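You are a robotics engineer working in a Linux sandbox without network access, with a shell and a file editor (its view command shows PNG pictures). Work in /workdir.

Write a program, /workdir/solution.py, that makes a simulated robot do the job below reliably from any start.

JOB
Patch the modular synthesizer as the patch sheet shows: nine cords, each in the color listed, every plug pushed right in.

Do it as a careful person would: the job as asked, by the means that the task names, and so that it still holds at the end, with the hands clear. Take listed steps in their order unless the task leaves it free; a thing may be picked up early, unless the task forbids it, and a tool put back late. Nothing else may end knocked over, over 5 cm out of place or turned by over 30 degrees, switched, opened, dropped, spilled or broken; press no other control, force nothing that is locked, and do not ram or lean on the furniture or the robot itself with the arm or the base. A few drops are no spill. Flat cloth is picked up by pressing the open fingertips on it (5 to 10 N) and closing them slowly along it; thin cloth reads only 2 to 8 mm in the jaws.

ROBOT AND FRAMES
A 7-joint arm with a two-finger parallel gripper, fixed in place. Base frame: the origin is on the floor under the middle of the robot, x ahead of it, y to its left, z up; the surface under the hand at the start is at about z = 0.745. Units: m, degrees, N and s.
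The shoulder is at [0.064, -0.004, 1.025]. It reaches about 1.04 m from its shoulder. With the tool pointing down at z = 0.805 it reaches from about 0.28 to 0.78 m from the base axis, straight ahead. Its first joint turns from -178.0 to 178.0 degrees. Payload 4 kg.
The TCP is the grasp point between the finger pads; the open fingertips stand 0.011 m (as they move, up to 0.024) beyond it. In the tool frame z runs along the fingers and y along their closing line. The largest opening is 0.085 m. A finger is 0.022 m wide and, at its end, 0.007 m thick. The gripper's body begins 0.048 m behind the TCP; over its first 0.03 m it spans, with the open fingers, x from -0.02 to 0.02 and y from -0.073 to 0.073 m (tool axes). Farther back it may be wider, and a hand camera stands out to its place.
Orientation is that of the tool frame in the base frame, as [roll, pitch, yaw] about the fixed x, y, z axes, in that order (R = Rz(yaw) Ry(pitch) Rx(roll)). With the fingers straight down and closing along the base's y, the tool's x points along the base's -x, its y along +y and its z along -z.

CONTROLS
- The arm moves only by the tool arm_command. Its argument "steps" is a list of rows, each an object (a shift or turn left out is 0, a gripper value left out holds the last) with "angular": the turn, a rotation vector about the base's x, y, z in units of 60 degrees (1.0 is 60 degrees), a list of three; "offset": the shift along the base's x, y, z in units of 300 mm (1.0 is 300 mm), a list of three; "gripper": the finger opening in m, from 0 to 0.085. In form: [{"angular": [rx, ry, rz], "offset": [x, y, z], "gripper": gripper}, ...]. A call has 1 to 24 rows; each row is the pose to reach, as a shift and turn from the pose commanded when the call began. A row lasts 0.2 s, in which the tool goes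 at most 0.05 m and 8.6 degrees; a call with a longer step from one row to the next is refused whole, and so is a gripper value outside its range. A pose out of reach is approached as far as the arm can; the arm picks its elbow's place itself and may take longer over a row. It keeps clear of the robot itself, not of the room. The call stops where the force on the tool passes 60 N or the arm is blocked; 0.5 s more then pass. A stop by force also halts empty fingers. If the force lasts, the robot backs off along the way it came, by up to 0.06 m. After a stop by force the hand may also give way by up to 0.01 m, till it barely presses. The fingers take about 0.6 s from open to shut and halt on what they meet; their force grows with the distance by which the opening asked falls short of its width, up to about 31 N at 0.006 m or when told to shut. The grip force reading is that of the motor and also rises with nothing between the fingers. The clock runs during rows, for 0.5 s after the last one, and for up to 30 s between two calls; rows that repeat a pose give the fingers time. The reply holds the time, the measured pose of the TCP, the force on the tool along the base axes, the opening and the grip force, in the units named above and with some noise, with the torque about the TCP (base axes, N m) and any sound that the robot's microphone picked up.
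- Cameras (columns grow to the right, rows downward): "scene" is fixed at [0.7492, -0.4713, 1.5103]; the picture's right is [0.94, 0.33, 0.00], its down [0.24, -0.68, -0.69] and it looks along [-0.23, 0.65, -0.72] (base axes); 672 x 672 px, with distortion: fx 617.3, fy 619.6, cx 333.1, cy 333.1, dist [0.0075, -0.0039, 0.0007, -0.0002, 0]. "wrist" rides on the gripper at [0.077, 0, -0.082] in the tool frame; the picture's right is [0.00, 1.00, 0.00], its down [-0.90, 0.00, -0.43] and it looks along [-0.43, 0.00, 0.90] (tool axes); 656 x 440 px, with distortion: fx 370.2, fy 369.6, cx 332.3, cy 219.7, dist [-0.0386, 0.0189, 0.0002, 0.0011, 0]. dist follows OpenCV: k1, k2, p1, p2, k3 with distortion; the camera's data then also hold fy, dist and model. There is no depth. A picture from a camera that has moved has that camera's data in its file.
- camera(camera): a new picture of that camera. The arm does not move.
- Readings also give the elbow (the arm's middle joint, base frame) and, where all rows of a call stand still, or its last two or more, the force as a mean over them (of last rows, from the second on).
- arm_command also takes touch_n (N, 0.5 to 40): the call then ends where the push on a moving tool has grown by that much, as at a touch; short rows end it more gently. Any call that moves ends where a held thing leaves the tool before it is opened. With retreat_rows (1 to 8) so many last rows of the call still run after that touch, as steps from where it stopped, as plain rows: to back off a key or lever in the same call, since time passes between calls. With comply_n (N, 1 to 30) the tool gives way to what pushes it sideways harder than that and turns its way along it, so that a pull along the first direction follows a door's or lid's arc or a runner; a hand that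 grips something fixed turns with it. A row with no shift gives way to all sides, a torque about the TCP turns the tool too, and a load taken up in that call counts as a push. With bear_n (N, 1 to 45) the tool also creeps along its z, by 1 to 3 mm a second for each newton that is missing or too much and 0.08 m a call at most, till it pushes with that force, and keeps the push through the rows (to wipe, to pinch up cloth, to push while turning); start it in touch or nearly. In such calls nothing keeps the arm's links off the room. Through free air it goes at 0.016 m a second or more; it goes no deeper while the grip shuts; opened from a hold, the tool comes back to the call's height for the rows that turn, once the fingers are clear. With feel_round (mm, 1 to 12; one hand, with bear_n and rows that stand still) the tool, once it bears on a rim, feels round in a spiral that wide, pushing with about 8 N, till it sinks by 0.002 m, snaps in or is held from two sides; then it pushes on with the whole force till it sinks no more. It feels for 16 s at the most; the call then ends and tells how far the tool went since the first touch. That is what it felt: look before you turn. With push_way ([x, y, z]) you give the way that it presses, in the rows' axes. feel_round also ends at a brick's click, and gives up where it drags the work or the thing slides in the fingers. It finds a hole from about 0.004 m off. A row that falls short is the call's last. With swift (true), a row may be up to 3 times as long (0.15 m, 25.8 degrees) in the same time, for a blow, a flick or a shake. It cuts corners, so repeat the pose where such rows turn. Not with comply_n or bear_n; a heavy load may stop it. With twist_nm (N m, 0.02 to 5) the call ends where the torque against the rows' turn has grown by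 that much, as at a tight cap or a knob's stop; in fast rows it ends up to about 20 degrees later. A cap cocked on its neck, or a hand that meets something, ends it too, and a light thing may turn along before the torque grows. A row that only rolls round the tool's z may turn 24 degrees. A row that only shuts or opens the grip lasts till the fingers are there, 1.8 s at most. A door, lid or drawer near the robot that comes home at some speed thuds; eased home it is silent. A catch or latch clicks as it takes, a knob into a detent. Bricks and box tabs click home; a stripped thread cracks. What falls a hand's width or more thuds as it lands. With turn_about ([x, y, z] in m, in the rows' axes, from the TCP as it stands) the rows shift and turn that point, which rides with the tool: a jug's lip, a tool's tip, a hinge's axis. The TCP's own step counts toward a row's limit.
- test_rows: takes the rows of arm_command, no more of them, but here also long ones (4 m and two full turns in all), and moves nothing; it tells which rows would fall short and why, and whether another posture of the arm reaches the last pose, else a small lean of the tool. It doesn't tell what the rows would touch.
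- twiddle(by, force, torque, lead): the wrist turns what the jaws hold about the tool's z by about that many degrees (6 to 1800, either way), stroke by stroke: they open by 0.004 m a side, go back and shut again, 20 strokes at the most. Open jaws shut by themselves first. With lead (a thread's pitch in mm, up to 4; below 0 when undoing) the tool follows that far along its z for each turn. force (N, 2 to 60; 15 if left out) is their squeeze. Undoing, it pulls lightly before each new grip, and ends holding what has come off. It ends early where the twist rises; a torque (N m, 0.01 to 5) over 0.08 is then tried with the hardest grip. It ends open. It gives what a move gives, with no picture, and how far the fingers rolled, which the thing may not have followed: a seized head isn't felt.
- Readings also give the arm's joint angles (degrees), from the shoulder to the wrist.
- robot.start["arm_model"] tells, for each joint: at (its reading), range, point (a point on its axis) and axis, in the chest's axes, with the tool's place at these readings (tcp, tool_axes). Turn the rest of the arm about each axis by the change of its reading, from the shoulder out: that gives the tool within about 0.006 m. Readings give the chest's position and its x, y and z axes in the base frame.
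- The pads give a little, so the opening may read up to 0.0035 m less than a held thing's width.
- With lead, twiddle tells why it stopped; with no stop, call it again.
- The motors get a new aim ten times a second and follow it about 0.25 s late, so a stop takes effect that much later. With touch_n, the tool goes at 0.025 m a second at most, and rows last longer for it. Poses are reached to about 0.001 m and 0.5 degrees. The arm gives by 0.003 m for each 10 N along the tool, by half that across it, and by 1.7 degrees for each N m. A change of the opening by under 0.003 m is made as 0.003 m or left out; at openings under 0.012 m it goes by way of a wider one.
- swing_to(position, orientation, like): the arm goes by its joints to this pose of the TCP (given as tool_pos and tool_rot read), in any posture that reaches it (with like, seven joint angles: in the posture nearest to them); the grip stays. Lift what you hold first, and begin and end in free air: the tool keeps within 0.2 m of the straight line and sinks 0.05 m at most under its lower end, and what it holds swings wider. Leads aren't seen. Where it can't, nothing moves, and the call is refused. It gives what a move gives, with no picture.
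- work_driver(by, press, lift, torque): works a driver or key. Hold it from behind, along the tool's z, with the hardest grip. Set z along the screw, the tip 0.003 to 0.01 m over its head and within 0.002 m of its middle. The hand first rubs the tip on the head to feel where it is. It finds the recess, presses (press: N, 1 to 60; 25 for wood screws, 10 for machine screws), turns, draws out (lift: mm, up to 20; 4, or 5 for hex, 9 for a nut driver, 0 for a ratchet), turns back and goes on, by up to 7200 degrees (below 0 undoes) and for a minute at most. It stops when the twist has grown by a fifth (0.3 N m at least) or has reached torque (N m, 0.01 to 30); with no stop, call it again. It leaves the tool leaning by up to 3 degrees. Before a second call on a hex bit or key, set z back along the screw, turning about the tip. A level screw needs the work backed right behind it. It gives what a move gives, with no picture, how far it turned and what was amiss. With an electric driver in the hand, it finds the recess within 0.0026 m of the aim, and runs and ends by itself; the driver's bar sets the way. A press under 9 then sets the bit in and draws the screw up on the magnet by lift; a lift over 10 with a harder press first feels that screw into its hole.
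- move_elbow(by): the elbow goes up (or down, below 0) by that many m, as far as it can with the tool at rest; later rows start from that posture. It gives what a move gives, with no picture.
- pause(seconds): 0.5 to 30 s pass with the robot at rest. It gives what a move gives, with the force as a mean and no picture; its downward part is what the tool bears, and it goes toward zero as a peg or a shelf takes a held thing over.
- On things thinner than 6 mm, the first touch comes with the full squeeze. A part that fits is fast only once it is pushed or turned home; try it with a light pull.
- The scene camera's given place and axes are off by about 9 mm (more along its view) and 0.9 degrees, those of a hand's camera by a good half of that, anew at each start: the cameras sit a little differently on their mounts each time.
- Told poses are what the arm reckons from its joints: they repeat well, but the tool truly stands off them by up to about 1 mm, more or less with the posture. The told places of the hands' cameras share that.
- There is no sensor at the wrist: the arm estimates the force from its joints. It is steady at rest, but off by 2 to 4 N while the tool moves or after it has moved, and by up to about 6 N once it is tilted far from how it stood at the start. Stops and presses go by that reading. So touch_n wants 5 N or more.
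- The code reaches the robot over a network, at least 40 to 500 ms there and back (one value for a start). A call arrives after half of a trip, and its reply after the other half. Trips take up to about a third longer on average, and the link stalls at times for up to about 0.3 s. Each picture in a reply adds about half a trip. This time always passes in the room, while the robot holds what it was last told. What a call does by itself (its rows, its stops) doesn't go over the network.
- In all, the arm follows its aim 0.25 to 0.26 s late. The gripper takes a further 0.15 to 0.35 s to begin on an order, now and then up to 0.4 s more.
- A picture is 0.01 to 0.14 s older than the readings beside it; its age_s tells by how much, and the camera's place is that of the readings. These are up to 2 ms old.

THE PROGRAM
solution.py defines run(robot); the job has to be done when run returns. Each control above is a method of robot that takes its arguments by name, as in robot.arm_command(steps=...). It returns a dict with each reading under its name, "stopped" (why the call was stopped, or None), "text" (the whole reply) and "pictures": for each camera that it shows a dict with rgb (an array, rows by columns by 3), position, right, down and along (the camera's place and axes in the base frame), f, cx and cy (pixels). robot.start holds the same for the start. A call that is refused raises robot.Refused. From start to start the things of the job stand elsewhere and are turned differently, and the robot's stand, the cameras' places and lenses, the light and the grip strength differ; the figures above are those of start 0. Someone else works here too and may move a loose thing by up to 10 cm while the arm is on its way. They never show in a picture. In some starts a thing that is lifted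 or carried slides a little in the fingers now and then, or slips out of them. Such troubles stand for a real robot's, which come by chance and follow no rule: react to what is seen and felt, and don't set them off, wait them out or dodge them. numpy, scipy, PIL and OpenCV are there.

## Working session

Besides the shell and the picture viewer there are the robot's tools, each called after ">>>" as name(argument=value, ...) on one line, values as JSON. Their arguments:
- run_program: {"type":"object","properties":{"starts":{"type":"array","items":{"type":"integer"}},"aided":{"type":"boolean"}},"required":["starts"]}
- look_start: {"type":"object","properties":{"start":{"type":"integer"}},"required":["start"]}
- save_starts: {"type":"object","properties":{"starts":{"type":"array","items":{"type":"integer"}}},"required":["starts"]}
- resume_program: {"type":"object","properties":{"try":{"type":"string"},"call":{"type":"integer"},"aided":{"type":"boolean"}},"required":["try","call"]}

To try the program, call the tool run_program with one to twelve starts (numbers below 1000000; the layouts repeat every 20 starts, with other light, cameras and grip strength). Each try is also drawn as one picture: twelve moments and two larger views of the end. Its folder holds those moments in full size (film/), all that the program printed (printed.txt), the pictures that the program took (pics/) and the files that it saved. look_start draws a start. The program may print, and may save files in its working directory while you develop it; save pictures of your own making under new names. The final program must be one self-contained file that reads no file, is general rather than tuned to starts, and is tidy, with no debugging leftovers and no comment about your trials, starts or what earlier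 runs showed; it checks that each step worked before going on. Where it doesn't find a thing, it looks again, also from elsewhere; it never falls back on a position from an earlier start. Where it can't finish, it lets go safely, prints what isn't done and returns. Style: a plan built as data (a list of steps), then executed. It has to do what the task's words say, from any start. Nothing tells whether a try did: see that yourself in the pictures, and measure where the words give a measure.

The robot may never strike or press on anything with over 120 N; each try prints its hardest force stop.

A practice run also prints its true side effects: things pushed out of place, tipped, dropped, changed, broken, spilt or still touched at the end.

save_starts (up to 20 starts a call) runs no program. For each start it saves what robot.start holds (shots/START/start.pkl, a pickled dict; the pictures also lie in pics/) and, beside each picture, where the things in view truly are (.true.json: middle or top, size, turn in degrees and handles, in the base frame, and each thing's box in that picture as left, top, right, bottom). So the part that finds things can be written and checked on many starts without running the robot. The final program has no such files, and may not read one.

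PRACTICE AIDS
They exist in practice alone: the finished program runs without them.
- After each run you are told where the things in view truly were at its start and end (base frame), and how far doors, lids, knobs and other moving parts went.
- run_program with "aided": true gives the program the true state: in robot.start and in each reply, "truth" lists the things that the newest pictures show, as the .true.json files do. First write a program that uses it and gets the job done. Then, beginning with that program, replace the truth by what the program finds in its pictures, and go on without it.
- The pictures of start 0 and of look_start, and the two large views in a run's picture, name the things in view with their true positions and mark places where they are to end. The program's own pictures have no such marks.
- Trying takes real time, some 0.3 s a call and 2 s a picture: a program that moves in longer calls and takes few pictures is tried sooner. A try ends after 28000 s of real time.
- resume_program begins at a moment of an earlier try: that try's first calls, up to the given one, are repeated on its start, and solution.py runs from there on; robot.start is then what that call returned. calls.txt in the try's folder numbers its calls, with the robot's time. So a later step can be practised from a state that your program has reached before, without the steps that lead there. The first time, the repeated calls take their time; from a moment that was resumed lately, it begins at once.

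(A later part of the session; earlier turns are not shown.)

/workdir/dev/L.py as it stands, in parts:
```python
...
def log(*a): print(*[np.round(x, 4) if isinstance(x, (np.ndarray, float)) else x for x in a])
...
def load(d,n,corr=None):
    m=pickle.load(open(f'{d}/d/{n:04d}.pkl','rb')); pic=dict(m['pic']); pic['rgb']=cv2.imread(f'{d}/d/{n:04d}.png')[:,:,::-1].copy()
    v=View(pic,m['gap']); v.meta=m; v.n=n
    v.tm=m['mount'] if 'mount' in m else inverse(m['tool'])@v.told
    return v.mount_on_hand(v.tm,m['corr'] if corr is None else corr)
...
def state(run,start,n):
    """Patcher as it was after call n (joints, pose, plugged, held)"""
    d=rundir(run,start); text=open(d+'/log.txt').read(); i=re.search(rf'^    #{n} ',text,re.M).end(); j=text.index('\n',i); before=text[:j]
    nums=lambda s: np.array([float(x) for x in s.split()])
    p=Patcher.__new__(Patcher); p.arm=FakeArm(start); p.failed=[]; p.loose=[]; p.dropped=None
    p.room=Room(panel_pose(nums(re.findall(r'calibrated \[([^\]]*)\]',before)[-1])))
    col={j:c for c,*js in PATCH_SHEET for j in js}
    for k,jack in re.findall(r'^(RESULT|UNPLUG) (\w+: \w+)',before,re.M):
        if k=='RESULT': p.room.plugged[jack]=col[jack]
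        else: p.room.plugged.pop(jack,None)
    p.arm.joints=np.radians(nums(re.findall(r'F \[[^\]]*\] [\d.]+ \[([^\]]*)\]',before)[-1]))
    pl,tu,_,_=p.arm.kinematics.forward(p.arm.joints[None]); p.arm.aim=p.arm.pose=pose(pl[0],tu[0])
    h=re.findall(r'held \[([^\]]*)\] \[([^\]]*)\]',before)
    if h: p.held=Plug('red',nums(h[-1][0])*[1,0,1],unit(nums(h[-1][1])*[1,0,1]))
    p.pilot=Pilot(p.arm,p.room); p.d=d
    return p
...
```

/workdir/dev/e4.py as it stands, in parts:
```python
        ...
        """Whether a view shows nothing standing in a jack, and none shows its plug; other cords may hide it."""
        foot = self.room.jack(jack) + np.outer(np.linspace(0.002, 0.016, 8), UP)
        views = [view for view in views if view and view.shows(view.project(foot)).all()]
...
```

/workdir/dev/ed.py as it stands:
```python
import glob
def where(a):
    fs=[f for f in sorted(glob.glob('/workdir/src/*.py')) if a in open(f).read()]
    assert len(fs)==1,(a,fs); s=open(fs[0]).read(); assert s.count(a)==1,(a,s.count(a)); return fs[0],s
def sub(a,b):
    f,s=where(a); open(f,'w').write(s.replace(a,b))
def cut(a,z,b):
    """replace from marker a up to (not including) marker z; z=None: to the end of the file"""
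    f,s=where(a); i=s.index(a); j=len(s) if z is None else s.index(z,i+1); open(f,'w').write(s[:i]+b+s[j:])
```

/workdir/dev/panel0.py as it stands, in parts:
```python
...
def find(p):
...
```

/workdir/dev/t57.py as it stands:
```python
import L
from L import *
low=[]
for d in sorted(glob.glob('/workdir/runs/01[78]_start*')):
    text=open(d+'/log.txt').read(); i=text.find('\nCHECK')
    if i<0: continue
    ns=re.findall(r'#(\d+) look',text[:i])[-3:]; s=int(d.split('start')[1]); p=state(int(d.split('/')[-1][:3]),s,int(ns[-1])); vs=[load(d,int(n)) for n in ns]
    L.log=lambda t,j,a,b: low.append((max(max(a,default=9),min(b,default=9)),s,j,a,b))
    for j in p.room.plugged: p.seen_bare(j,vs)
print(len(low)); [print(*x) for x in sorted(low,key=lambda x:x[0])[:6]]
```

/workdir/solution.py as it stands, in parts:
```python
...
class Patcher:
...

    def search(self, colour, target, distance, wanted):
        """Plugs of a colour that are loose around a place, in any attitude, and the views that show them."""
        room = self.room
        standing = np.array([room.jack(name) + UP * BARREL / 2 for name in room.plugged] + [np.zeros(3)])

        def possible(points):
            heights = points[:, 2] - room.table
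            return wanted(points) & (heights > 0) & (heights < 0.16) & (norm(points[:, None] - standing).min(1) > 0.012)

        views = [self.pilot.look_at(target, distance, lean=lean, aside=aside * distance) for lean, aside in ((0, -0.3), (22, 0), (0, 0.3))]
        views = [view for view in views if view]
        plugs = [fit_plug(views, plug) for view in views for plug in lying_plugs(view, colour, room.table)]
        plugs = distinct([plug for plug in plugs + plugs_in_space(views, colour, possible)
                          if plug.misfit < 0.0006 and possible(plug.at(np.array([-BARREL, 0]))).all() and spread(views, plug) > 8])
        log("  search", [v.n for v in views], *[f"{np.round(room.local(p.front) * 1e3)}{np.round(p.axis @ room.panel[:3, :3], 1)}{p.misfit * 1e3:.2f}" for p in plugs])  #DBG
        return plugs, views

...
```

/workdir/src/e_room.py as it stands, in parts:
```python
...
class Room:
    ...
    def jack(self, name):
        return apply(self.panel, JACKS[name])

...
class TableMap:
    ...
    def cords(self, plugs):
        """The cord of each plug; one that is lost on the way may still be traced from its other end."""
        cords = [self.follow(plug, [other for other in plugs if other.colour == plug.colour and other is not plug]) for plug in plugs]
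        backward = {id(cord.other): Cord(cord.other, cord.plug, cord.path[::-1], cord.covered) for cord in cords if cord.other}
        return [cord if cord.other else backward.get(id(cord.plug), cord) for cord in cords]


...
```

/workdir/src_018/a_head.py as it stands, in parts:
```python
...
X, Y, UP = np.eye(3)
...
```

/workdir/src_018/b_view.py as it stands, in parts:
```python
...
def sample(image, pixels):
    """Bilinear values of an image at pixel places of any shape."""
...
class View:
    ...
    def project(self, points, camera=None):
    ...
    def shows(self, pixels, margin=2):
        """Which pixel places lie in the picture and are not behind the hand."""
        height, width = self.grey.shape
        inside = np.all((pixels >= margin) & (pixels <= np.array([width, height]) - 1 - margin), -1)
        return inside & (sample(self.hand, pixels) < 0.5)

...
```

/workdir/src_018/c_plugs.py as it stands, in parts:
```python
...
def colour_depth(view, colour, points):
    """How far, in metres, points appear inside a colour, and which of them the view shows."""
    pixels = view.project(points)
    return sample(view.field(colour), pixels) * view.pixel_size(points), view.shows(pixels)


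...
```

```bash
cd /workdir; cat src/d_arm.py src/f_pilot.py
```

```text
# ---------------------------------------------------------------- the arm

class Kinematics:
    """The arm's joints, for many postures at once."""

    def __init__(self, start):
        model, chest = start["arm_model"], np.array(start["chest position"])
        self.zero, self.range = np.radians(model["at"]), np.radians(model["range"])
        self.points, self.axes = np.array(model["point"]) + chest, unit(model["axis"])
        self.tool = pose(np.array(model["tcp"]) + chest, Rotation.from_matrix(np.array(model["tool_axes"]).T).as_matrix())
        self.cross = np.array([np.cross(np.eye(3), axis) for axis in self.axes])
        self.shoulder = self.points[1]

    def forward(self, joints):
        """Tool places, tool rotations, Jacobians and the joints' places."""
        turn, shift = np.tile(np.eye(3), (len(joints), 1, 1)), np.zeros((len(joints), 3))
        points, directions = [], []
        for angle, point, axis, cross in zip((joints - self.zero).T, self.points, self.axes, self.cross):
            points.append(turn @ point + shift)
            directions.append(turn @ axis)
            turn = turn @ (np.eye(3) + np.sin(angle)[:, None, None] * cross + (1 - np.cos(angle))[:, None, None] * (cross @ cross))
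            shift = points[-1] - turn @ point
        place = turn @ self.tool[:3, 3] + shift
        points, directions = np.stack(points, 1), np.stack(directions, 1)
        jacobian = np.concatenate([np.cross(directions, place[:, None] - points), 0.3 * directions], 2).transpose(0, 2, 1)
        return place, turn @ self.tool[:3, :3], jacobian, points

    def step(self, joints, goals, wish=None):
        """One least-motion step toward the goal poses: new joints, error before it, the elbow's height."""
        place, turn, jacobian, points = self.forward(joints)
        error = np.concatenate([goals[:, :3, 3] - place, 0.3 * rotation_vector(goals[:, :3, :3] @ turn.transpose(0, 2, 1))], 1)
        solver = jacobian.transpose(0, 2, 1) @ np.linalg.inv(jacobian @ jacobian.transpose(0, 2, 1) + 2e-5 * np.eye(6))
        change = (solver @ error[..., None])[..., 0]
        if wish is not None:
            change += wish - (solver @ jacobian @ wish[..., None])[..., 0]
        change *= np.minimum(1, 0.35 / np.maximum(np.abs(change).max(1, keepdims=True), 1e-9))
        return joints + change, norm(error), points[:, 3, 2]

    def drift(self, joints):
        """How far the tool gives sideways for each metre that it gives upward under a push."""
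        jacobian = self.forward(joints[None])[2][0, :3]
        give = jacobian @ (np.array([1, 2, 1.3, 1, 1, 1, 1]) * jacobian[2])
        return give / give[2] - UP

    def margin(self, joints):
        """Degrees to the nearest end of a joint's range; the elbow's ends count as a little farther off."""
        room = np.minimum(joints - self.range[:, 0], self.range[:, 1] - joints)
        room[..., 3] = np.minimum(2 * (self.range[3, 1] - joints[..., 3]), joints[..., 3] - np.radians(12))
        return np.degrees(room.min(-1))

    def postures(self, goals):
        """For each pose the plainest posture, elbow up, and its margin, which is negative out of reach."""
        goals = np.repeat(np.asarray(goals), 4, 0)
        wrist = goals[:, :3, 3] - 0.31 * goals[:, :3, 2] - self.shoulder
        bearing = np.arctan2(wrist[:, 1], wrist[:, 0])
        joints = np.tile([[0, 0.5, 0, 1.5, 0, q6, q7] for q6 in (1.1, -0.9) for q7 in (1.0, -1.0)], (len(goals) // 4, 1))
        joints[:, 0] = bearing
        for k in range(45):
            wish = np.maximum(self.range[:, 0] + 0.25 - joints, 0) - np.maximum(joints - self.range[:, 1] + 0.25, 0)
            wish[:, 2] -= 0.4 * joints[:, 2]
            joints, error, _ = self.step(joints, goals, wish * (k < 38))
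            joints[:, ::2] = (joints[:, ::2] + np.pi) % (2 * np.pi) - np.pi
            joints[:, 1::2] = np.clip(joints[:, 1::2], self.range[1::2, 0], self.range[1::2, 1])
        margin = np.where(error < 0.002, self.margin(joints), -1 - 100 * error)
        cost = np.abs(joints[:, 2::2]) @ [1, 0.5, 0.2] + 0.2 * np.maximum(12 - margin, 0) + 10 * (margin < 0)
        best = np.arange(0, len(goals), 4) + cost.reshape(-1, 4).argmin(1)
        return joints[best], margin[best]

    def track(self, joints, paths):
        """What the arm makes of rows, for several paths: last joints, least margin, lowest elbow and largest joint step."""
        joints = np.broadcast_to(joints, (len(paths), 7)).copy()
        margin, elbow, strain = np.full(len(paths), 90.0), np.full(len(paths), 9.0), np.zeros(len(paths))
        for k in range(max(map(len, paths))):
            goals, before = np.array([path[min(k, len(path) - 1)] for path in paths]), joints.copy()
            busy = np.flatnonzero([k < len(path) and least > -5 for path, least in zip(paths, margin)])
            for _ in range(12):
                if len(busy):
                    joints[busy], error, height = self.step(joints[busy], goals[busy])
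                    elbow[busy] = np.minimum(elbow[busy], height)
                    busy = busy[error > 0.002]
            margin = np.minimum(margin, self.margin(joints))
            margin[busy] = -9
            strain = np.maximum(strain, np.degrees(np.abs(joints - before).max(1)))
        return joints, margin, elbow, strain

    def poses(self, joints):
        places, turns, _, _ = self.forward(joints)
        return np.array([pose(place, turn) for place, turn in zip(places, turns)])

    def lifted(self, joints, degrees):
        """The posture with the whole arm tipped up about the shoulder."""
        return joints + np.eye(7)[1] * np.copysign(np.radians(degrees), self.forward(joints[None])[2][0, 2, 1])


class Arm:
    """The robot's controls, in terms of poses."""

    def __init__(self, robot):
        self.robot = robot
        start = robot.start
        if "arm_model" not in start:  #DBG
            start = pickle.load(open(f"/workdir/shots/{int(os.getcwd().split('start')[-1].split('_')[0]) % 20}/start.pkl", "rb"))  #DBG
        self.kinematics = Kinematics(start)
        self.bias, self.snapped = np.eye(4), False
        self.note(robot.start)
        self.aim = self.pose
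        self.mounts, self.correction, self.view = [], np.zeros(6), None
        self.calls, self.began = 0, time.time()  #DBG

    def note(self, reply):
        """Take in a reply's readings; tells whether the move was done in full."""
        self.reply = reply  #DBG
        self.reading = pose(np.array(reply["tool_pos"]), Rotation.from_euler("xyz", reply["tool_rot"], degrees=True).as_matrix())
        self.pose = self.reading @ self.bias
        self.snapped |= "snap" in reply["text"]
        self.joints = np.radians(reply["joint angles"])
        self.gap = reply["finger_gap"]
        self.force = np.array(reply["wrist_force"])
        return not reply["stopped"] and "out of reach" not in reply["text"]

    def say(self, tag, goal=None):  #DBG
        self.calls += 1; r = self.reply  #DBG
        skip = ('time', 'tool_pos', 'tool_rot', 'wrist_force', 'ft_torque', 'finger_gap', 'gripper_force', 'joint angles', 'elbow', 'chest position', 'chest axes', "joints allow a turn about the tool's z of", 'mean force')  #DBG
        extra = [l for l in r['text'].split('\n') if l.split(':')[0] not in skip]  #DBG
        err = '' if goal is None else np.round((self.pose[:3, 3] - goal[:3, 3]) * 1e3, 1)  #DBG
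        log(f"    #{self.calls} {tag} t={r['time']} w={time.time() - self.began:.0f}", r['tool_pos'], err, 'F', r['wrist_force'], r['finger_gap'], np.round(r['joint angles']).astype(int), *extra)  #DBG

    def steps(self, rows):
        return [{"offset": ((row[:3, 3] - self.aim[:3, 3]) / 0.3).tolist(),
                 "angular": (np.degrees(rotation_vector(row[:3, :3] @ self.aim[:3, :3].T)) / 60).tolist()} for row in rows]

    def reaches(self, rows):
        """Whether the robot itself finds these rows within its reach."""
        picked = np.unique(np.linspace(0, len(rows) - 1, 24).round().astype(int))
        self.calls += 1  #DBG
        try:
            text = self.robot.test_rows(steps=self.steps(rows[picked]))["text"]
        except self.robot.Refused:
            return True
        log(f"    #{self.calls} test", text[:150])  #DBG
        return "fall short" not in text

    def follow(self, rows, grip=None, **options):
        """Go through the rows; tells whether all were reached."""
        for first in range(0, len(rows), 24):
            part = rows[first:first + 24]
            steps = self.steps(part)
            if grip is not None:
                steps[0]["gripper"] = float(grip)
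            done = self.note(self.robot.arm_command(steps=steps, **options))
            self.say(f"rows{len(steps)}", part[-1])  #DBG
            self.aim = part[-1] if done else self.pose
            if not done:
                return False
        return True

    def move(self, *poses, step=0.04, turn=7.5, rest=0, grip=None, **options):
        rows = path_through([self.aim, *poses], step, turn)
        return self.follow(np.concatenate([rows] + [rows[-1:]] * rest), grip, **options)

    def shift(self, by, **options):
        return self.move(shifted(self.aim, by), **options)

    def grip(self, gap):
        self.follow([self.aim], gap)

    def swing(self, goal, joints):
        try:
            done = self.note(self.robot.swing_to(
                position=goal[:3, 3].tolist(), orientation=Rotation.from_matrix(goal[:3, :3]).as_euler("xyz", degrees=True).tolist(),
                like=np.degrees(joints).tolist()))
        except self.robot.Refused:
            log("swing refused"); self.calls += 1  #DBG
            return False
        self.say("swing", goal)  #DBG
        self.aim = self.pose
        return done

    @property
    def told_mount(self):
        """The hand camera's pose in the tool frame, as the robot tells it."""
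        mean = np.mean(self.mounts, 0)
        return pose(mean[:3, 3], Rotation.from_matrix(mean[:3, :3]).as_matrix())

    def view_of(self, picture):
        view = View(picture, self.gap)
        if not self.correction.any():
            self.mounts.append(inverse(self.reading) @ view.told)
        return view.mount_on_hand(self.told_mount, self.correction)

    def look(self, pressing=False):
        """A view from the hand. It tells the tool's pose best, so later moves count from it unless the hand presses."""
        reply = self.robot.camera(camera="wrist")
        self.snapped |= "snap" in reply["text"]
        picture = reply["pictures"]["wrist"]
        view = self.view = self.view_of(picture)
        self.calls += 1; view.n = self.calls; log(f"    #{self.calls} look", np.round((view.tool[:3, 3] - self.aim[:3, 3]) * 1e3, 1), np.degrees(rotation_vector(view.tool[:3, :3] @ self.aim[:3, :3].T)).round(1))  #DBG
        os.makedirs("d", exist_ok=True); cv2.imwrite(f"d/{self.calls:04d}.png", view.rgb[:, :, ::-1]); pickle.dump(dict(pic={k: v for k, v in picture.items() if k != "rgb"}, gap=self.gap, pose=self.pose, mount=self.told_mount, corr=self.correction), open(f"d/{self.calls:04d}.pkl", "wb"))  #DBG
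        self.pose, self.bias = view.tool, inverse(self.reading) @ view.tool
        if not pressing:
            self.aim = view.tool
        return view

    def would_show(self, tool, points):
        """Whether the hand camera would show these points from a pose, past the fingers as they stood in the last view."""
        return self.view.shows(self.view.project(points, tool @ inverse(self.view.tool) @ self.view.camera), 10).all()

    def scene(self):
        view = View(self.robot.camera(camera="scene")["pictures"]["scene"])
        self.calls += 1; log(f"    #{self.calls} scene"); os.makedirs("d", exist_ok=True); cv2.imwrite(f"d/{self.calls:04d}s.png", view.rgb[:, :, ::-1])  #DBG
        return view


CAMERA_MOUNT = pose(np.array([0.077, 0, -0.081]), axes([-0.43, 0, 0.903], Y))


def viewpoint(target, distance, sight, heading):
    """The tool pose whose camera looks along `sight`, with the heading upward in the picture and the target above the fingers."""
    turn = axes(sight, np.cross(heading, UP))
    return pose(target, turn, distance * np.array([0, -0.12, 1])) @ inverse(CAMERA_MOUNT)


def leaning(direction, degrees):
    """The direction that leans from straight down toward a level direction."""
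    return about(np.cross(direction, UP), degrees) @ -UP


# ---------------------------------------------------------------- getting about

class Pilot:
    """Takes the hand through the room, clear of everything and within the arm's reach."""

    def __init__(self, arm, room):
        self.arm, self.room, self.kinematics = arm, room, arm.kinematics

    def raised(self, tool, height):
        return shifted(tool, UP * max(0.0, self.room.table + height - apply(tool, PINCH)[2]))

    def outward(self, point):
        return level(point - self.kinematics.shoulder)

    def routes(self, start, goal):
        """Ways to a pose that pass over all that is in between, the lowest first."""
        heights = [(0, 0), (0.12, 0), (0, 0.12), (0.12, 0.12), (0.2, 0), (0, 0.2), (0.2, 0.12), (0.2, 0.2), (0.27, 0.2), (0.27, 0.27)]
        for long_way in (False, True):
            found = 0
            for first, last in heights:
                a, b = self.raised(start, first), self.raised(goal, last)
                across = [a, *turning(a, b, long_way)]
                if found < 2 and self.room.hand_clearance([a, *path_through(across, 0.03, 15)], arches=True).min() > 0.008:
                    found += 1
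                    yield path_through([start, *across, goal])

    def rows_to(self, goal, untwisted=True):
        """Rows to a pose that the joints allow, or None; if `untwisted`, the arm has to arrive in a plain posture."""
        for rows in self.routes(self.arm.aim, goal):
            (joints,), (margin,), (elbow,), (strain,) = self.kinematics.track(self.arm.joints, [rows])
            plain = np.all(np.abs(joints[[2, 4]]) < np.radians([55, 105])) and self.kinematics.margin(joints) > 5 and strain < 60
            if margin > min(2.5, self.kinematics.margin(self.arm.joints) - 1) and elbow > self.room.table + 0.25 and (plain or not untwisted):
                return np.concatenate([rows, rows[-1:]])
        return None

    def swing_toward(self, goal):
        """Go by the joints, in short swings, to a plain posture a little above the goal; tells whether that worked."""
        kinematics, start = self.kinematics, self.arm.joints
        (posture,), _ = kinematics.postures([goal])
        least, best = np.inf, None
        for first, last in sorted(itertools.product((0, 12, 24, 38), (8, 18, 32)), key=sum):
            if first + last >= least:
                break
            corners = [start, kinematics.lifted(start, first), kinematics.lifted(posture, last)]
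            tools = kinematics.poses(joint_path(corners, 6))
            away = norm(tools[:, :3, 3] - tools[0, :3, 3])
            detour = away + norm(tools[:, :3, 3] - tools[-1, :3, 3]) - away[-1]
            if detour.max() < 0.6 and np.all(self.room.hand_clearance(tools) > np.clip(away / 4, 0.002, 0.025)):
                cost = first + last + 1500 * np.maximum(0.012 - self.room.hand_clearance(tools[1:], arches=True), 0).sum()
                if cost < least:
                    least, best = cost, joint_path(corners, [40] * 6 + [360])[1:]
        log("  swings", least, None if best is None else len(best))  #DBG
        return best is not None and all(self.arm.swing(tool, joints) for tool, joints in zip(kinematics.poses(best), best))

    def swing_high(self):
        """Rise, and let the robot find its own way to a high posture from which any other is easy to reach."""
        self.arm.move(self.raised(self.arm.aim, 0.24))
        toward = self.room.panel[:3, 3]
        for wrist, elbow in ((40, 115), (15, 130), (70, 95)) if self.arm.pose[2, 3] > self.room.table + 0.17 else ():
            joints = np.append(np.arctan2(toward[1], toward[0]), np.radians([-5, 0, elbow, 0, wrist, 0]))
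            if self.arm.swing(self.kinematics.poses(joints[None])[0], joints):
                return

    def travel(self, goal):
        """Take the empty hand to a pose, straightening out a twisted arm on the way; tells whether it got there."""
        if abs(self.arm.gap - OPENING) > 0.003:
            self.arm.grip(OPENING)
        for attempt in range(4):
            rows = self.rows_to(goal, untwisted=attempt == 0)
            if rows is not None and self.arm.follow(rows):
                return True
            if attempt == 2 or (attempt < 2 and not self.swing_toward(goal)):
                self.swing_high()
        return False

    def approach(self, goal):
        if not self.travel(goal):
            raise Trouble("the arm finds no way to its goal")

    def look_at(self, target, distance, heading=None, lean=0, aside=0.0, suits=lambda tool: True):
        """A view of a place from about this distance, or None; the camera leans along the heading and stands `aside` to its right."""
        outward = self.outward(target)
        heading = self.room.back if heading is None else heading
        choices = []
        for more, farther, turn in itertools.product((0, 12, -12, 24, -24, 36, 48), (1, 1.2, 1.45), (0, -25, 25, -50, 50)):
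            sight = about(np.cross(outward, UP), more) @ leaning(about(UP, turn) @ heading, lean)
            tool = viewpoint(target, distance * farther, sight, about(UP, turn) @ heading)
            choices.append((abs(more) / 12 + 6 * farther + abs(turn) / 25, shifted(tool, np.cross(heading, UP) * aside * farther)))
        tools = [tool for _, tool in sorted(choices, key=lambda choice: choice[0])]
        free = (tool for tool, margin in zip(tools, self.kinematics.postures(tools)[1])
                if margin > 10 and suits(tool) and self.room.hand_clearance([tool], arches=True)[0] > 0.012)
        free = list(itertools.islice(free, 4))
        if free and self.travel(next((tool for tool in free if self.rows_to(tool) is not None), free[0])):
            return self.arm.look()
        return None

    def best_path(self, choices, tether=None):
        """Of (cost, legs) choices for the loaded hand, the legs that suit the arm best, or None; a leg is a list of poses."""
        if not choices:
            return None
        paths = [path_through([self.arm.aim] + [tool for leg in legs for tool in leg]) for _, legs in choices]
        _, margins, elbows, strains = self.kinematics.track(self.arm.joints, paths)
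        costs = np.array([cost for cost, _ in choices]) + np.maximum(14 - margins, 0) / 3 + np.maximum(strains - 25, 0) / 15
        log("  paths", len(paths), "ok", int((margins > 1.5).sum()), "best margin", margins.max())  #DBG
        for k in np.argsort(costs):
            if margins[k] < 1.5 or elbows[k] < self.room.table + 0.2 or (tether is not None and not tether(paths[k])):
                continue
            if self.room.hand_clearance(paths[k], touching=True).min() > 0.0015 and self.arm.reaches(paths[k]):
                log("  path", k, costs[k], margins[k], strains[k])  #DBG
                return choices[k][1]
        return None


# ---------------------------------------------------------------- grasps

@dataclass
class Grasp:
    """A way to take a plug. The hand comes from `out`, and its fingers make the angle `slant` with the plug."""
    out: np.ndarray
    slant: float
    camera: int     # 1 with the camera on the cord's side, -1 on the pin's
    slide: float    # along the plug, from the usual place
    cost: float = 0.0

    @property
    def fits_jack(self):
        """Whether the hand stays clear of the panel when the plug goes in."""
        return self.camera > 0 and self.slant < 80 and self.slide <= 0

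    def depth(self, plug, ground):
        """How far past the plug's axis the fingertips can reach."""
        corners = apply(self.tool(plug, 0.0), block((-0.011, 0.011), (-0.015, 0.015), (FINGER_END,)))
        return min(0.0065, (corners[:, 2].min() - ground - 0.0002) / max(self.out[2], 0.05))

    def tool(self, plug, depth):
        out = unit(self.out - (self.out @ plug.axis) * plug.axis)
        sine, cosine = np.sin(np.radians(self.slant)), np.cos(np.radians(self.slant))
        turn = axes(plug.axis * cosine - out * sine, self.camera * (-plug.axis * sine - out * cosine))
        lead = np.sign(round(cosine, 3))
        along = -0.003 - 0.022 * sine if self.camera > 0 and self.slant < 80 else -BARREL / 2 - 0.004 * lead
        return pose(plug.at(along + self.slide) - out * depth, turn, np.array([self.camera * lead * FINGER_HALF_WIDTH, 0, FINGER_END]))

    def pose_for(self, plug, room):
        return self.tool(plug, self.depth(plug, room.ground(plug.middle)))


def possible_grasps(plug, room):
    """Grasps that reach well round the plug, with the ones that lead straight to a jack cheapest."""
    top = axes(plug.axis, UP - 0.3 * room.back * (abs(plug.axis[2]) > 0.8))[:, 0]
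    ways = [(68, 1, 0, 0), (76, 1, 0, 0.4), (60, 1, 0, 0.5)]
    ways += [(slant, camera, slide, 8 + abs(slant - 90) / 20 + abs(slide) * 100) for slide in (0, 0.006, -0.006)
             for slant, camera in ((90, 1), (90, -1), (70, -1), (55, -1), (110, 1), (110, -1), (120, 1), (135, 1))]
    grasps = [Grasp(about(plug.axis, roll) @ top, slant, camera, slide, cost + abs(roll) / 50)
              for roll in (0, 20, -20, 45, -45, 70, -70, 95, -95, 125, -125) for slant, camera, slide, cost in ways if roll == 0 or slide == 0]
    return [grasp for grasp in grasps if grasp.out[2] > -0.2 and grasp.depth(plug, room.ground(plug.middle)) > 0.003]


def lead_grasps():
    """Grasps of a lead that lies on the table, with the hand leaning either way along it."""
    return [Grasp(UP, slant, camera, 0, abs(slant - 90) / 20)
            for slant, camera in ((90, 1), (90, -1), (72, -1), (108, 1), (58, -1), (122, 1))]


def holding(held, axis, toward):
    """The tool's rotation that points a held plug along `axis`, with the fingers reaching for it along `toward`."""
    return axes(axis, toward) @ axes(held.axis, UP).T


def placing(held, tip, axis, toward):
    return pose(tip, holding(held, axis, toward), held.at(PIN))


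def spread(views, plug):
    """The widest angle, round a plug's axis, between views that show it."""
    sights = [np.cross(view.place - plug.middle, plug.axis) for view in views if shows_plug(view, plug)]
    return max((angle_between(a, b) for a in sights for b in sights), default=0.0)


def overhang(view, held):
    """How far a held plug's barrel is seen past the place of its rim; its tip has moved toward the hand by nearly as much."""
    plug, beyond = held.moved(view.tool), np.arange(0, 0.012, 0.0005)
    rim = BARREL_RADIUS / np.tan(np.radians(angle_between(plug.axis, plug.front - view.place)))
    depths, _ = colour_depth(view, plug.colour, plug.at(rim + beyond)[:, None] + np.outer([-0.0015, 0, 0.0015], view.tool[:3, 1]))
    return beyond[np.argmin(np.append(depths[:-1].min(1) > 0, False))]


def settle(views, plug, room):
    """Fit a plug to views from different sides, and let it rest on the ground where it seems to."""
    others = plugs_in_space(views, plug.colour, lambda points: norm(points - plug.middle) < 0.02)
    free = min([fit_plug(views, plug), *others], key=lambda fit: fit.misfit + 0.002 * norm(fit.middle - plug.middle))
    ground = room.ground(free.middle)
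    supports = [(0.0125, ground + 0.00175), *lying_on(ground)]
    gaps = [free.at(along)[2] - height for along, height in supports]
    log("  free fit", [v.n for v in views if shows_plug(v, free)], "gaps", (np.array(gaps) * 1e3).round(1), "tilt %.1f misfit %.2f spread %.0f" % (np.degrees(np.arcsin(free.axis[2])), free.misfit * 1e3, spread(views, free)))  #DBG
    if min(gaps) > 0.003:
        return free
    flat = abs(free.axis[2]) < np.sin(np.radians(3.5))
    return fit_plug(views, free, supports[1:] if flat else [supports[np.argmin(gaps)]])
```

```bash
cd /workdir; cat src/e_room.py
```

```text
# ---------------------------------------------------------------- following cords

FLAT_BENDS = np.radians(block([-34, -24, -16, -9, -4, 0, 4, 9, 16, 24, 34], [0], [0])[:, :2])
FREE_BENDS = np.radians(block([-30, -16, -6, 0, 6, 16, 30], [-30, -16, -6, 0, 6, 16, 30], [0])[:, :2])


def trace(plug, toll, choices, others=()):
    """Follow a plug's cord in steps of 5 mm, each with one of the choices of a sideways and an upward bend.

    The path that pays the least toll and bends least wins. Gives the plug among `others` at which it ends,
    or None, and the path as far as it is sure.
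    """
    x, y, z = -plug.axis
    paths, headings = plug.at(-BARREL - RELIEF)[None, None], np.array([[np.arctan2(y, x), np.arcsin(z) * choices[:, 1].any()]])
    bends, costs, best = np.zeros((1, 2)), np.zeros(1), (np.inf, None, None)
    for count in range(1, 61):
        parent, bend = np.repeat(np.arange(len(costs)), len(choices)), np.tile(choices, (len(costs), 1))
        climb = headings[parent, 1] + bend[:, 1]
        bearing = headings[parent, 0] + bend[:, 0] / np.maximum(np.abs(np.cos(climb)), 0.4)
        way = np.column_stack([np.cos(bearing) * np.cos(climb), np.sin(bearing) * np.cos(climb), np.sin(climb)])
        place = paths[parent, -1] + 0.005 * way
        cost = costs[parent] + toll(place) + toll(place - 0.0025 * way) + 3 * norm(bend) ** 2 + 5 * norm(bend - bends[parent]) ** 2
        order = np.argsort(cost)
        keys = np.round(np.column_stack([place / 0.002, way / 0.25]))[order] @ [1e12, 1e9, 1e6, 1e4, 1e2, 1]
        keep = order[np.sort(np.unique(keys, return_index=True)[1])[:160]]
        paths = np.concatenate([paths[parent[keep]], place[keep, None]], 1)
        headings, bends, costs = np.column_stack([bearing, climb])[keep], bend[keep], cost[keep]
        for other in others if count * 0.005 > CORD_LENGTH - 0.03 else ():
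            total = costs + 2000 * norm(paths[:, -1] - other.at(-BARREL - RELIEF)) + 20 * (1 - way[keep] @ other.axis)
            if total.min() < min(best[0], costs.min() + 25, 85):
                best = (total.min(), other, paths[total.argmin()])
    if best[1] is None:
        return None, paths[0][:max(2, np.argmax(np.append(np.cumsum(toll(paths[0]) > 1.5) > 2, True)) - 2)]
    return best[1:]


def leads_onto_panel(views, plug, room):
    """Whether a plug's cord is seen to climb onto the synthesizer."""
    def sights(points):
        return map(np.array, zip(*(colour_depth(view, plug.colour, points) for view in views)))

    def toll(points):
        depths, shown = sights(points)
        return np.where(shown, np.clip(1.3 - 1000 * depths, 0, 4), 1.0).mean(0) + 4 * (points[:, 2] < room.table - 0.002)

    _, path = trace(plug, toll, FREE_BENDS)
    depths, shown = sights(path)
    sure = np.all((depths > 0) | ~shown, 0) & (shown.sum(0) >= 2)
    local = room.local(path)
    over = np.all((local > CASE_LOW * [1, 1, 0]) & (local < CASE_HIGH + UP), 1)
    leads_onto_panel.info = (int(np.sum(sure & over)), int(np.argmax(sure & over)), round(float(sure[:np.argmax(sure & over) + 1].mean()), 1), path)  #DBG
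    return np.sum(sure & over) >= 3


# ---------------------------------------------------------------- the room

class Room:
    """The synthesizer with its plugs, and all else that the hand has to keep clear of."""

    def __init__(self, panel, plugged=()):
        self.panel = panel
        self.plugged = dict(plugged)    # for each jack that is taken, the plug's colour

    @property
    def table(self):
        return self.panel[2, 3] - CASE_HEIGHT

    @property
    def right(self):
        return self.panel[:3, 0]

    @property
    def back(self):
        return self.panel[:3, 1]

    def jack(self, name):
        return apply(self.panel, JACKS[name])

    def spot(self, x, y, height=0.0):
        """The point at this height over the table."""
        return apply(self.panel, np.array([x, y, height - CASE_HEIGHT]))

    def local(self, points):
        return apply(inverse(self.panel), points)

    def obstacles(self, arches):
        """Rounded boxes in the panel frame: case, patch sheet, walls, knobs, plugs, and the space of their cords."""
        boxes = [(CASE_LOW, CASE_HIGH, 0), ([-0.27, 0.09, -1], [0.27, 1, 0.05], 0), ([-0.27, 0.125, -1], [0.27, 1, 0.27], 0),
                 ([-2, -1, -1], [-0.66, 1, 2], 0), ([-2, 0.28, -1], [2, 1, 2], 0)]
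        boxes += [([x, KNOB_ROW, 0], [x, KNOB_ROW, 0.018], 0.009) for x in MODULE_X]
        boxes += [(JACKS[name], JACKS[name] + UP * 0.04, BARREL_RADIUS) for name in self.plugged]
        if arches:
            boxes += [(JACKS[name], JACKS[name] + UP * 0.075, 0.045) for name in self.plugged]
        return [np.array(column, np.float32) for column in zip(*boxes)]

    def clearance(self, points, arches=False):
        """Distance of points from the obstacles, up to 0.03 m."""
        local = self.local(points).astype(np.float32)
        flat = local.reshape(-1, 3)
        least = np.full(len(flat), 0.03, np.float32)
        for low, high, radius in zip(*self.obstacles(arches)):
            near = np.flatnonzero((flat[:, 1] > low[1] - radius - 0.03) & (flat[:, 2] < high[2] + radius + 0.03))
            outside = np.maximum(np.maximum(low - flat[near], flat[near] - high), 0)
            least[near] = np.minimum(least[near], norm(outside) - radius)
        return least.reshape(local.shape[:-1])

    def in_sight(self, eye, point):
        """Whether nothing of the synthesizer stands before a point."""
        return self.clearance(point + np.outer(np.linspace(0, 0.12, 25), unit(eye - point))).min() > 0.002

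    def ground(self, point):
        """The height of what lies under a point: the panel or the table."""
        local = self.local(point)[:2]
        return self.panel[2, 3] if np.all((local > CASE_LOW[:2]) & (local < CASE_HIGH[:2])) else self.table

    def hand_clearance(self, poses, arches=False, touching=False):
        """For each pose, how near the hand comes to anything; with `touching`, the fingertips may reach the ground."""
        poses = np.asarray(poses)
        points = HAND @ poses[:, :3, :3].transpose(0, 2, 1) + poses[:, None, :3, 3]
        points[:, HAND[:, 2] > 0.008, 2] += 0.009 * touching
        return np.minimum(self.clearance(points, arches), points[..., 2] - self.table).min(1)


@dataclass
class Cord:
    """A loose cord on the table, as seen from one of its plugs."""
    plug: Plug
    other: Plug = None
    path: np.ndarray = None
    covered: int = 0


class TableMap:
    """What lies on the table, in cells of a millimetre."""

    def __init__(self, room, views, low=(-0.64, -0.38), high=(0.64, 0.2), without=None):
        self.room, self.frame, self.low = room, room.panel, np.array(low)
        xs, ys = (np.arange(a, b, 0.001) for a, b in zip(low, high))
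        grid = np.stack([*np.meshgrid(xs, ys), np.full((len(ys), len(xs)), 0.003 - CASE_HEIGHT)], -1)
        free = (np.abs(grid[..., 0]) > CASE_HIGH[0] + 0.06 * (grid[..., 1] > CASE_HIGH[1])) | (grid[..., 1] < CASE_LOW[1])
        points, nearest = apply(self.frame, grid), np.full(free.shape, 9.0)
        self.depth = {colour: np.full(free.shape, -0.6, np.float32) for colour in COLOURS}
        for view in views:
            distance = norm(points - view.place)
            rows, columns = np.nonzero(free & (distance < np.minimum(nearest, 0.6)))
            pixels = view.project(points[rows, columns])
            shown = view.shows(pixels, 4) & (sample(cv2.dilate(view.hand, disc(4)), pixels) < 0.5)
            if without is not None:
                spine = view.project(without.at(np.linspace(-0.05, 0, 26)))
                shown &= norm(pixels[:, None] - spine).min(1) * view.pixel_size(without.middle) > 0.006
            cells = rows[shown], columns[shown]
            nearest[cells] = distance[cells]
            for colour in COLOURS:
                self.depth[colour][cells] = sample(view.field(colour), pixels[shown]) * view.pixel_size(points[cells]) * 1000
        self.seen = nearest < 9
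        self.taken = (np.max(list(self.depth.values()), 0) > 0).astype(np.uint8)
        self.taken = cv2.morphologyEx(self.taken, cv2.MORPH_OPEN, np.ones((2, 2), np.uint8))

    def cells(self, points):
        return (apply(inverse(self.frame), points)[..., :2] - self.low) * 1000

    def draw(self, image, points, value, width):
        cv2.polylines(image, [np.round(self.cells(points) * 4).astype(np.int32)], False, value, width, shift=2)

    def heights(self, plugs):
        """How high the loose things stand in each cell."""
        heights = 0.005 * self.taken.astype(np.float32)
        for plug in plugs:
            self.draw(heights, plug.at(np.array([0, PIN - 0.001])), 0.007, 3)
            self.draw(heights, plug.at(np.array([-0.028, -0.003])), 0.0095, 8)
        return heights

    def in_the_way(self, heights, plug, grasps):
        """For each grasp of the plug, how many points of the fingers would meet other loose things."""
        heights = heights.copy()
        self.draw(heights, plug.at(np.array([-0.036, PIN - 0.003])), 0, 12)
        points = FINGERTIPS @ grasps[:, :3, :3].transpose(0, 2, 1) + grasps[:, None, :3, 3]
        tops = sample(heights, self.cells(points))
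        return np.sum((tops > 0.002) & (points[..., 2] < self.room.table + tops), 1)

    def room_left(self, cord):
        """For each cell, how far it is from all loose things but this cord."""
        taken = self.taken.copy()
        if cord is not None:
            self.draw(taken, cord.path, 0, 12)
            for plug in (cord.plug, cord.other or cord.plug):
                self.draw(taken, plug.at(np.array([-0.034, 0])), 0, 14)
        return cv2.distanceTransform(1 - taken, cv2.DIST_L2, 3) / 1000

    def crowding(self, room_left, spot, direction):
        """From 0 to 1, how much a plug that is laid at this spot would have around it."""
        bed = spot + np.outer(np.linspace(-0.04, 0.03, 8), direction)
        return np.mean(np.maximum(1 - sample(room_left, self.cells(bed)) / 0.03, 0))

    def leads(self, colour, spacing=0.012):
        """Straight pieces of the leads of a colour, each as the plug that would lie there."""
        depth = self.depth[colour]
        cells = np.column_stack(np.nonzero((depth > 0.5) & (depth > cv2.dilate(depth, disc(1)) - 0.3))[::-1])
        pieces = []
        for cell in cells:
            near = cells[norm(cells - cell) < 11]
            _, sizes, (way, _) = np.linalg.svd(np.vstack([near, cell]) - near.mean(0), full_matrices=False)
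            middle = apply(self.frame, np.append(self.low + cell / 1000, CORD_RADIUS - CASE_HEIGHT))
            straight = sizes[1] < 0.18 * sizes[0] and np.ptp(near @ way) > 18 and depth[near[:, 1], near[:, 0]].max() < 3
            if straight and all(norm(piece.middle - middle) > spacing for piece in pieces):
                axis = self.frame[:3, :2] @ way
                pieces.append(Plug(colour, middle + axis * BARREL / 2, axis))
        return pieces

    def follow(self, plug, others):
        """The cord of a plug, traced to one of the other plugs; cords of other colours may cross it."""
        own = self.depth[plug.colour]
        crossing = np.max([self.depth[colour] for colour in COLOURS if colour != plug.colour], 0)
        tolls = np.minimum(np.clip(1.3 - own, 0, 4), np.where(crossing > -1.5, 1.0, 4)).astype(np.float32)
        other, path = trace(plug, lambda points: sample(tolls, self.cells(points)), FLAT_BENDS, others)
        path[:, 2] = self.room.table + CORD_RADIUS
        if other is None:
            path = path[:max(2, np.argmin(np.append(sample(self.seen.astype(np.float32), self.cells(path)) > 0.5, False)))]
        fine = self.cells(np.concatenate([path[:-1] + k * np.diff(path, axis=0) for k in (0, 0.25, 0.5, 0.75)]))
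        return Cord(plug, other, path, int(np.sum((sample(crossing, fine) > -0.3) & (sample(own, fine) < 0))))

    def cords(self, plugs):
        """The cord of each plug; one that is lost on the way may still be traced from its other end."""
        cords = [self.follow(plug, [other for other in plugs if other.colour == plug.colour and other is not plug]) for plug in plugs]
        backward = {id(cord.other): Cord(cord.other, cord.plug, cord.path[::-1], cord.covered) for cord in cords if cord.other}
        return [cord if cord.other else backward.get(id(cord.plug), cord) for cord in cords]


def plugs_on_table(room, views, colours=COLOURS):
    """All plugs that lie flat on the table in these views."""
    return distinct([plug for view in views for colour in colours for plug in lying_plugs(view, colour, room.table)
                     if room.in_sight(view.place, plug.middle)])
```

```bash
cd /workdir/dev; cat > t58.py <<'EOF'
import L
from L import *
rows=[]
for d in sorted(glob.glob('/workdir/runs/01[78]_start*')):
    text=open(d+'/log.txt').read(); i=text.find('\nCHECK')
    if i<0: continue
    ns=re.findall(r'#(\d+) look',text[:i])[-3:]; s=int(d.split('start')[1]); p=state(int(d.split('/')[-1][:3]),s,int(ns[-1])); vs=[load(d,int(n)) for n in ns]
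    for j in p.room.plugged:
        foot=p.room.jack(j)+np.outer(np.linspace(0.002,0.022,11),UP)
        v2=[v for v in vs if v.shows(v.project(foot)).all()]
        own=[np.mean(colour_depth(v,p.room.plugged[j],foot)[0]>0) for v in v2]
        cov=[np.mean(sample(v.cords.astype(np.float32),v.project(foot))>0.5) for v in v2]
        rows.append((max(own,default=9),s,j,np.round(own,2),np.round(cov,2)))
print(len(rows))
for r in sorted(rows,key=lambda r:r[0])[:12]: print(*r)
EOF
python3 t58.py; grep -n "seen_bare\|def check_plugs" -A8 ../src_018/g_skills.py | sed -n 1,60p
```

```text
304
0.0 56 LEVEL: OUT [0. 0. 0.] [0.18 0.27 0.  ]
0.45454545454545453 46 SHAPE: GATE [0.45 0.   0.45] [0.73 0.27 0.73]
0.5454545454545454 32 SHAPE: GATE [0.27 0.55 0.55] [0.27 0.55 0.91]
0.6363636363636364 22 SHAPE: GATE [0.64 0.55 0.45] [0.91 0.36 0.73]
0.7272727272727273 48 FILTER: SWEEP [0.   0.73] [0.73 0.82]
0.8181818181818182 20 TONE: RAMP [0.82 0.   0.73] [0.82 0.64 0.64]
0.8181818181818182 46 TONE: PITCH [0.82 0.82 0.73] [0.91 0.91 0.91]
0.8181818181818182 48 TONE: PITCH [0.82 0.64 0.82] [0.91 0.91 0.82]
0.9090909090909091 20 FILTER: SWEEP [0.91 0.55] [0.91 0.73]
0.9090909090909091 41 WOBBLE: RESET [0.91 0.82 0.82] [0.91 0.91 0.91]
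0.9090909090909091 49 SHAPE: GATE [0.45 0.45 0.91] [0.73 0.64 0.73]
0.9090909090909091 51 SHAPE: OUT [0.91 0.91 0.91] [0.64 0.82 0.82]
668:    def check_plugs(self):
669-        """Look whether each plug still stands in its jack."""
670-        room = self.room
671-        views = [self.pilot.look_at(room.spot(x, -0.02, CASE_HEIGHT), 0.3, lean=35) for x in (-0.14, 0, 0.14)]
672-        views = [view for view in views if view]
673-        gone = []
674-        for jack, colour in room.plugged.items():
675-            barrel = room.jack(jack) + np.outer(np.linspace(0.002, 0.022, 9), UP)
676-            sights = [colour_depth(view, colour, barrel) for view in views]
```

```bash
cd /workdir/dev; cat > e.py <<'EOF'
from ed import *
cut('''        foot = self.room.jack(jack) + np.outer(np.linspace(0.002, 0.016, 8), UP)''','''
    def search(self''','''        barrel = self.room.jack(jack) + np.outer(np.linspace(0.002, 0.022, 11), UP)
        views = [view for view in views if view and view.shows(view.project(barrel)).all()]
        own = [np.mean(colour_depth(view, self.room.plugged[jack], barrel)[0] > 0) for view in views]
        covered = [np.mean(sample(view.cords.astype(np.float32), view.project(barrel)) > 0.5) for view in views]
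        log("CHECK", jack, np.round(own, 2), np.round(covered, 2))  #DBG
        return bool(views) and max(own) < 0.3 and min(covered) < 0.4
''')
EOF
python3 e.py; python3 t57.py | tail -8; cd ..; cat src/*.py > solution.py; python3 -c "import ast;ast.parse(open('solution.py').read())"; grep -n "TROUBLE\|^PLAN" runs/018_start53/log.txt | tail -50; cat dev/rep.sh
```

```text
304
0.0 56 LEVEL: OUT [0. 0. 0.] [0.18 0.27 0.  ]
0.45 46 SHAPE: GATE [0.45 0.   0.45] [0.73 0.27 0.73]
0.55 32 SHAPE: GATE [0.27 0.55 0.55] [0.27 0.55 0.91]
0.64 22 SHAPE: GATE [0.64 0.55 0.45] [0.91 0.36 0.73]
0.73 48 FILTER: SWEEP [0.   0.73] [0.73 0.82]
0.82 20 TONE: RAMP [0.82 0.   0.73] [0.82 0.64 0.64]
2829:TROUBLE the arm finds no way to its goal 
2836:PLAN join STEPS: PITCH and TONE: PITCH in blue 10
2855:TROUBLE the arm finds no way to its goal 
2862:PLAN join STEPS: PITCH and TONE: PITCH in blue 11
2881:TROUBLE the arm finds no way to its goal 
2888:PLAN join STEPS: PITCH and TONE: PITCH in blue 12
2907:TROUBLE the arm finds no way to its goal 
2914:PLAN join STEPS: PITCH and TONE: PITCH in blue 13
2949:TROUBLE the arm finds no way to its goal 
2956:PLAN join LEVEL: OUT and MAIN: IN in red 0
3139:TROUBLE the cord had to be laid anew 
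3146:PLAN join LEVEL: OUT and MAIN: IN in red 1
3219:PLAN check the plugs 0
3249:PLAN join CLOCK: BEAT and STEPS: CLOCK in yellow 0
3250:PLAN join TONE: RAMP and FILTER: IN in red 0
3251:PLAN join WOBBLE: SINE and FILTER: SWEEP in blue 0
3252:PLAN join STEPS: GATE and SHAPE: GATE in yellow 0
3253:PLAN join LEVEL: IN and FILTER: OUT in red 0
3254:PLAN join CLOCK: BAR and WOBBLE: RESET in yellow 0
3255:PLAN join SHAPE: OUT and LEVEL: GAIN in blue 0
3256:PLAN join STEPS: PITCH and TONE: PITCH in blue 0
3291:TROUBLE the arm finds no way to its goal 
3298:PLAN join STEPS: PITCH and TONE: PITCH in blue 1
3333:TROUBLE the arm finds no way to its goal 
3340:PLAN join STEPS: PITCH and TONE: PITCH in blue 2
3375:TROUBLE the arm finds no way to its goal 
3382:PLAN join STEPS: PITCH and TONE: PITCH in blue 3
3417:TROUBLE the arm finds no way to its goal 
3424:PLAN join STEPS: PITCH and TONE: PITCH in blue 4
3459:TROUBLE the arm finds no way to its goal 
3466:PLAN join STEPS: PITCH and TONE: PITCH in blue 5
3501:TROUBLE the arm finds no way to its goal 
3508:PLAN join STEPS: PITCH and TONE: PITCH in blue 6
3543:TROUBLE the arm finds no way to its goal 
3550:PLAN join STEPS: PITCH and TONE: PITCH in blue 7
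3585:TROUBLE the arm finds no way to its goal 
3592:PLAN join STEPS: PITCH and TONE: PITCH in blue 8
3627:TROUBLE the arm finds no way to its goal 
3634:PLAN join STEPS: PITCH and TONE: PITCH in blue 9
3669:TROUBLE the arm finds no way to its goal 
3676:PLAN join STEPS: PITCH and TONE: PITCH in blue 10
3711:TROUBLE the arm finds no way to its goal 
3718:PLAN join STEPS: PITCH and TONE: PITCH in blue 11
3753:TROUBLE the arm finds no way to its goal 
3760:PLAN join STEPS: PITCH and TONE: PITCH in blue 12
3795:TROUBLE the arm finds no way to its goal 
3802:PLAN join STEPS: PITCH and TONE: PITCH in blue 13
3837:TROUBLE the arm finds no way to its goal 
3844:PLAN join LEVEL: OUT and MAIN: IN in red 0
3845:PLAN check the plugs 0
#!/bin/bash
# rep.sh run [pattern]
for d in /workdir/runs/$(printf %03d $1)_start*; do echo "== ${d##*_}"; grep -E "${2:-^(TROUBLE|RESULT|SEAT)}" $d/log.txt | tr -s ' ' | cut -c1-${W:-150}; tail -n 3 $d/printed.txt | grep -v "^done" | cut -c1-200; done
```

```bash
cd /workdir; cp -r src src_019
```

```text
(no output)
```

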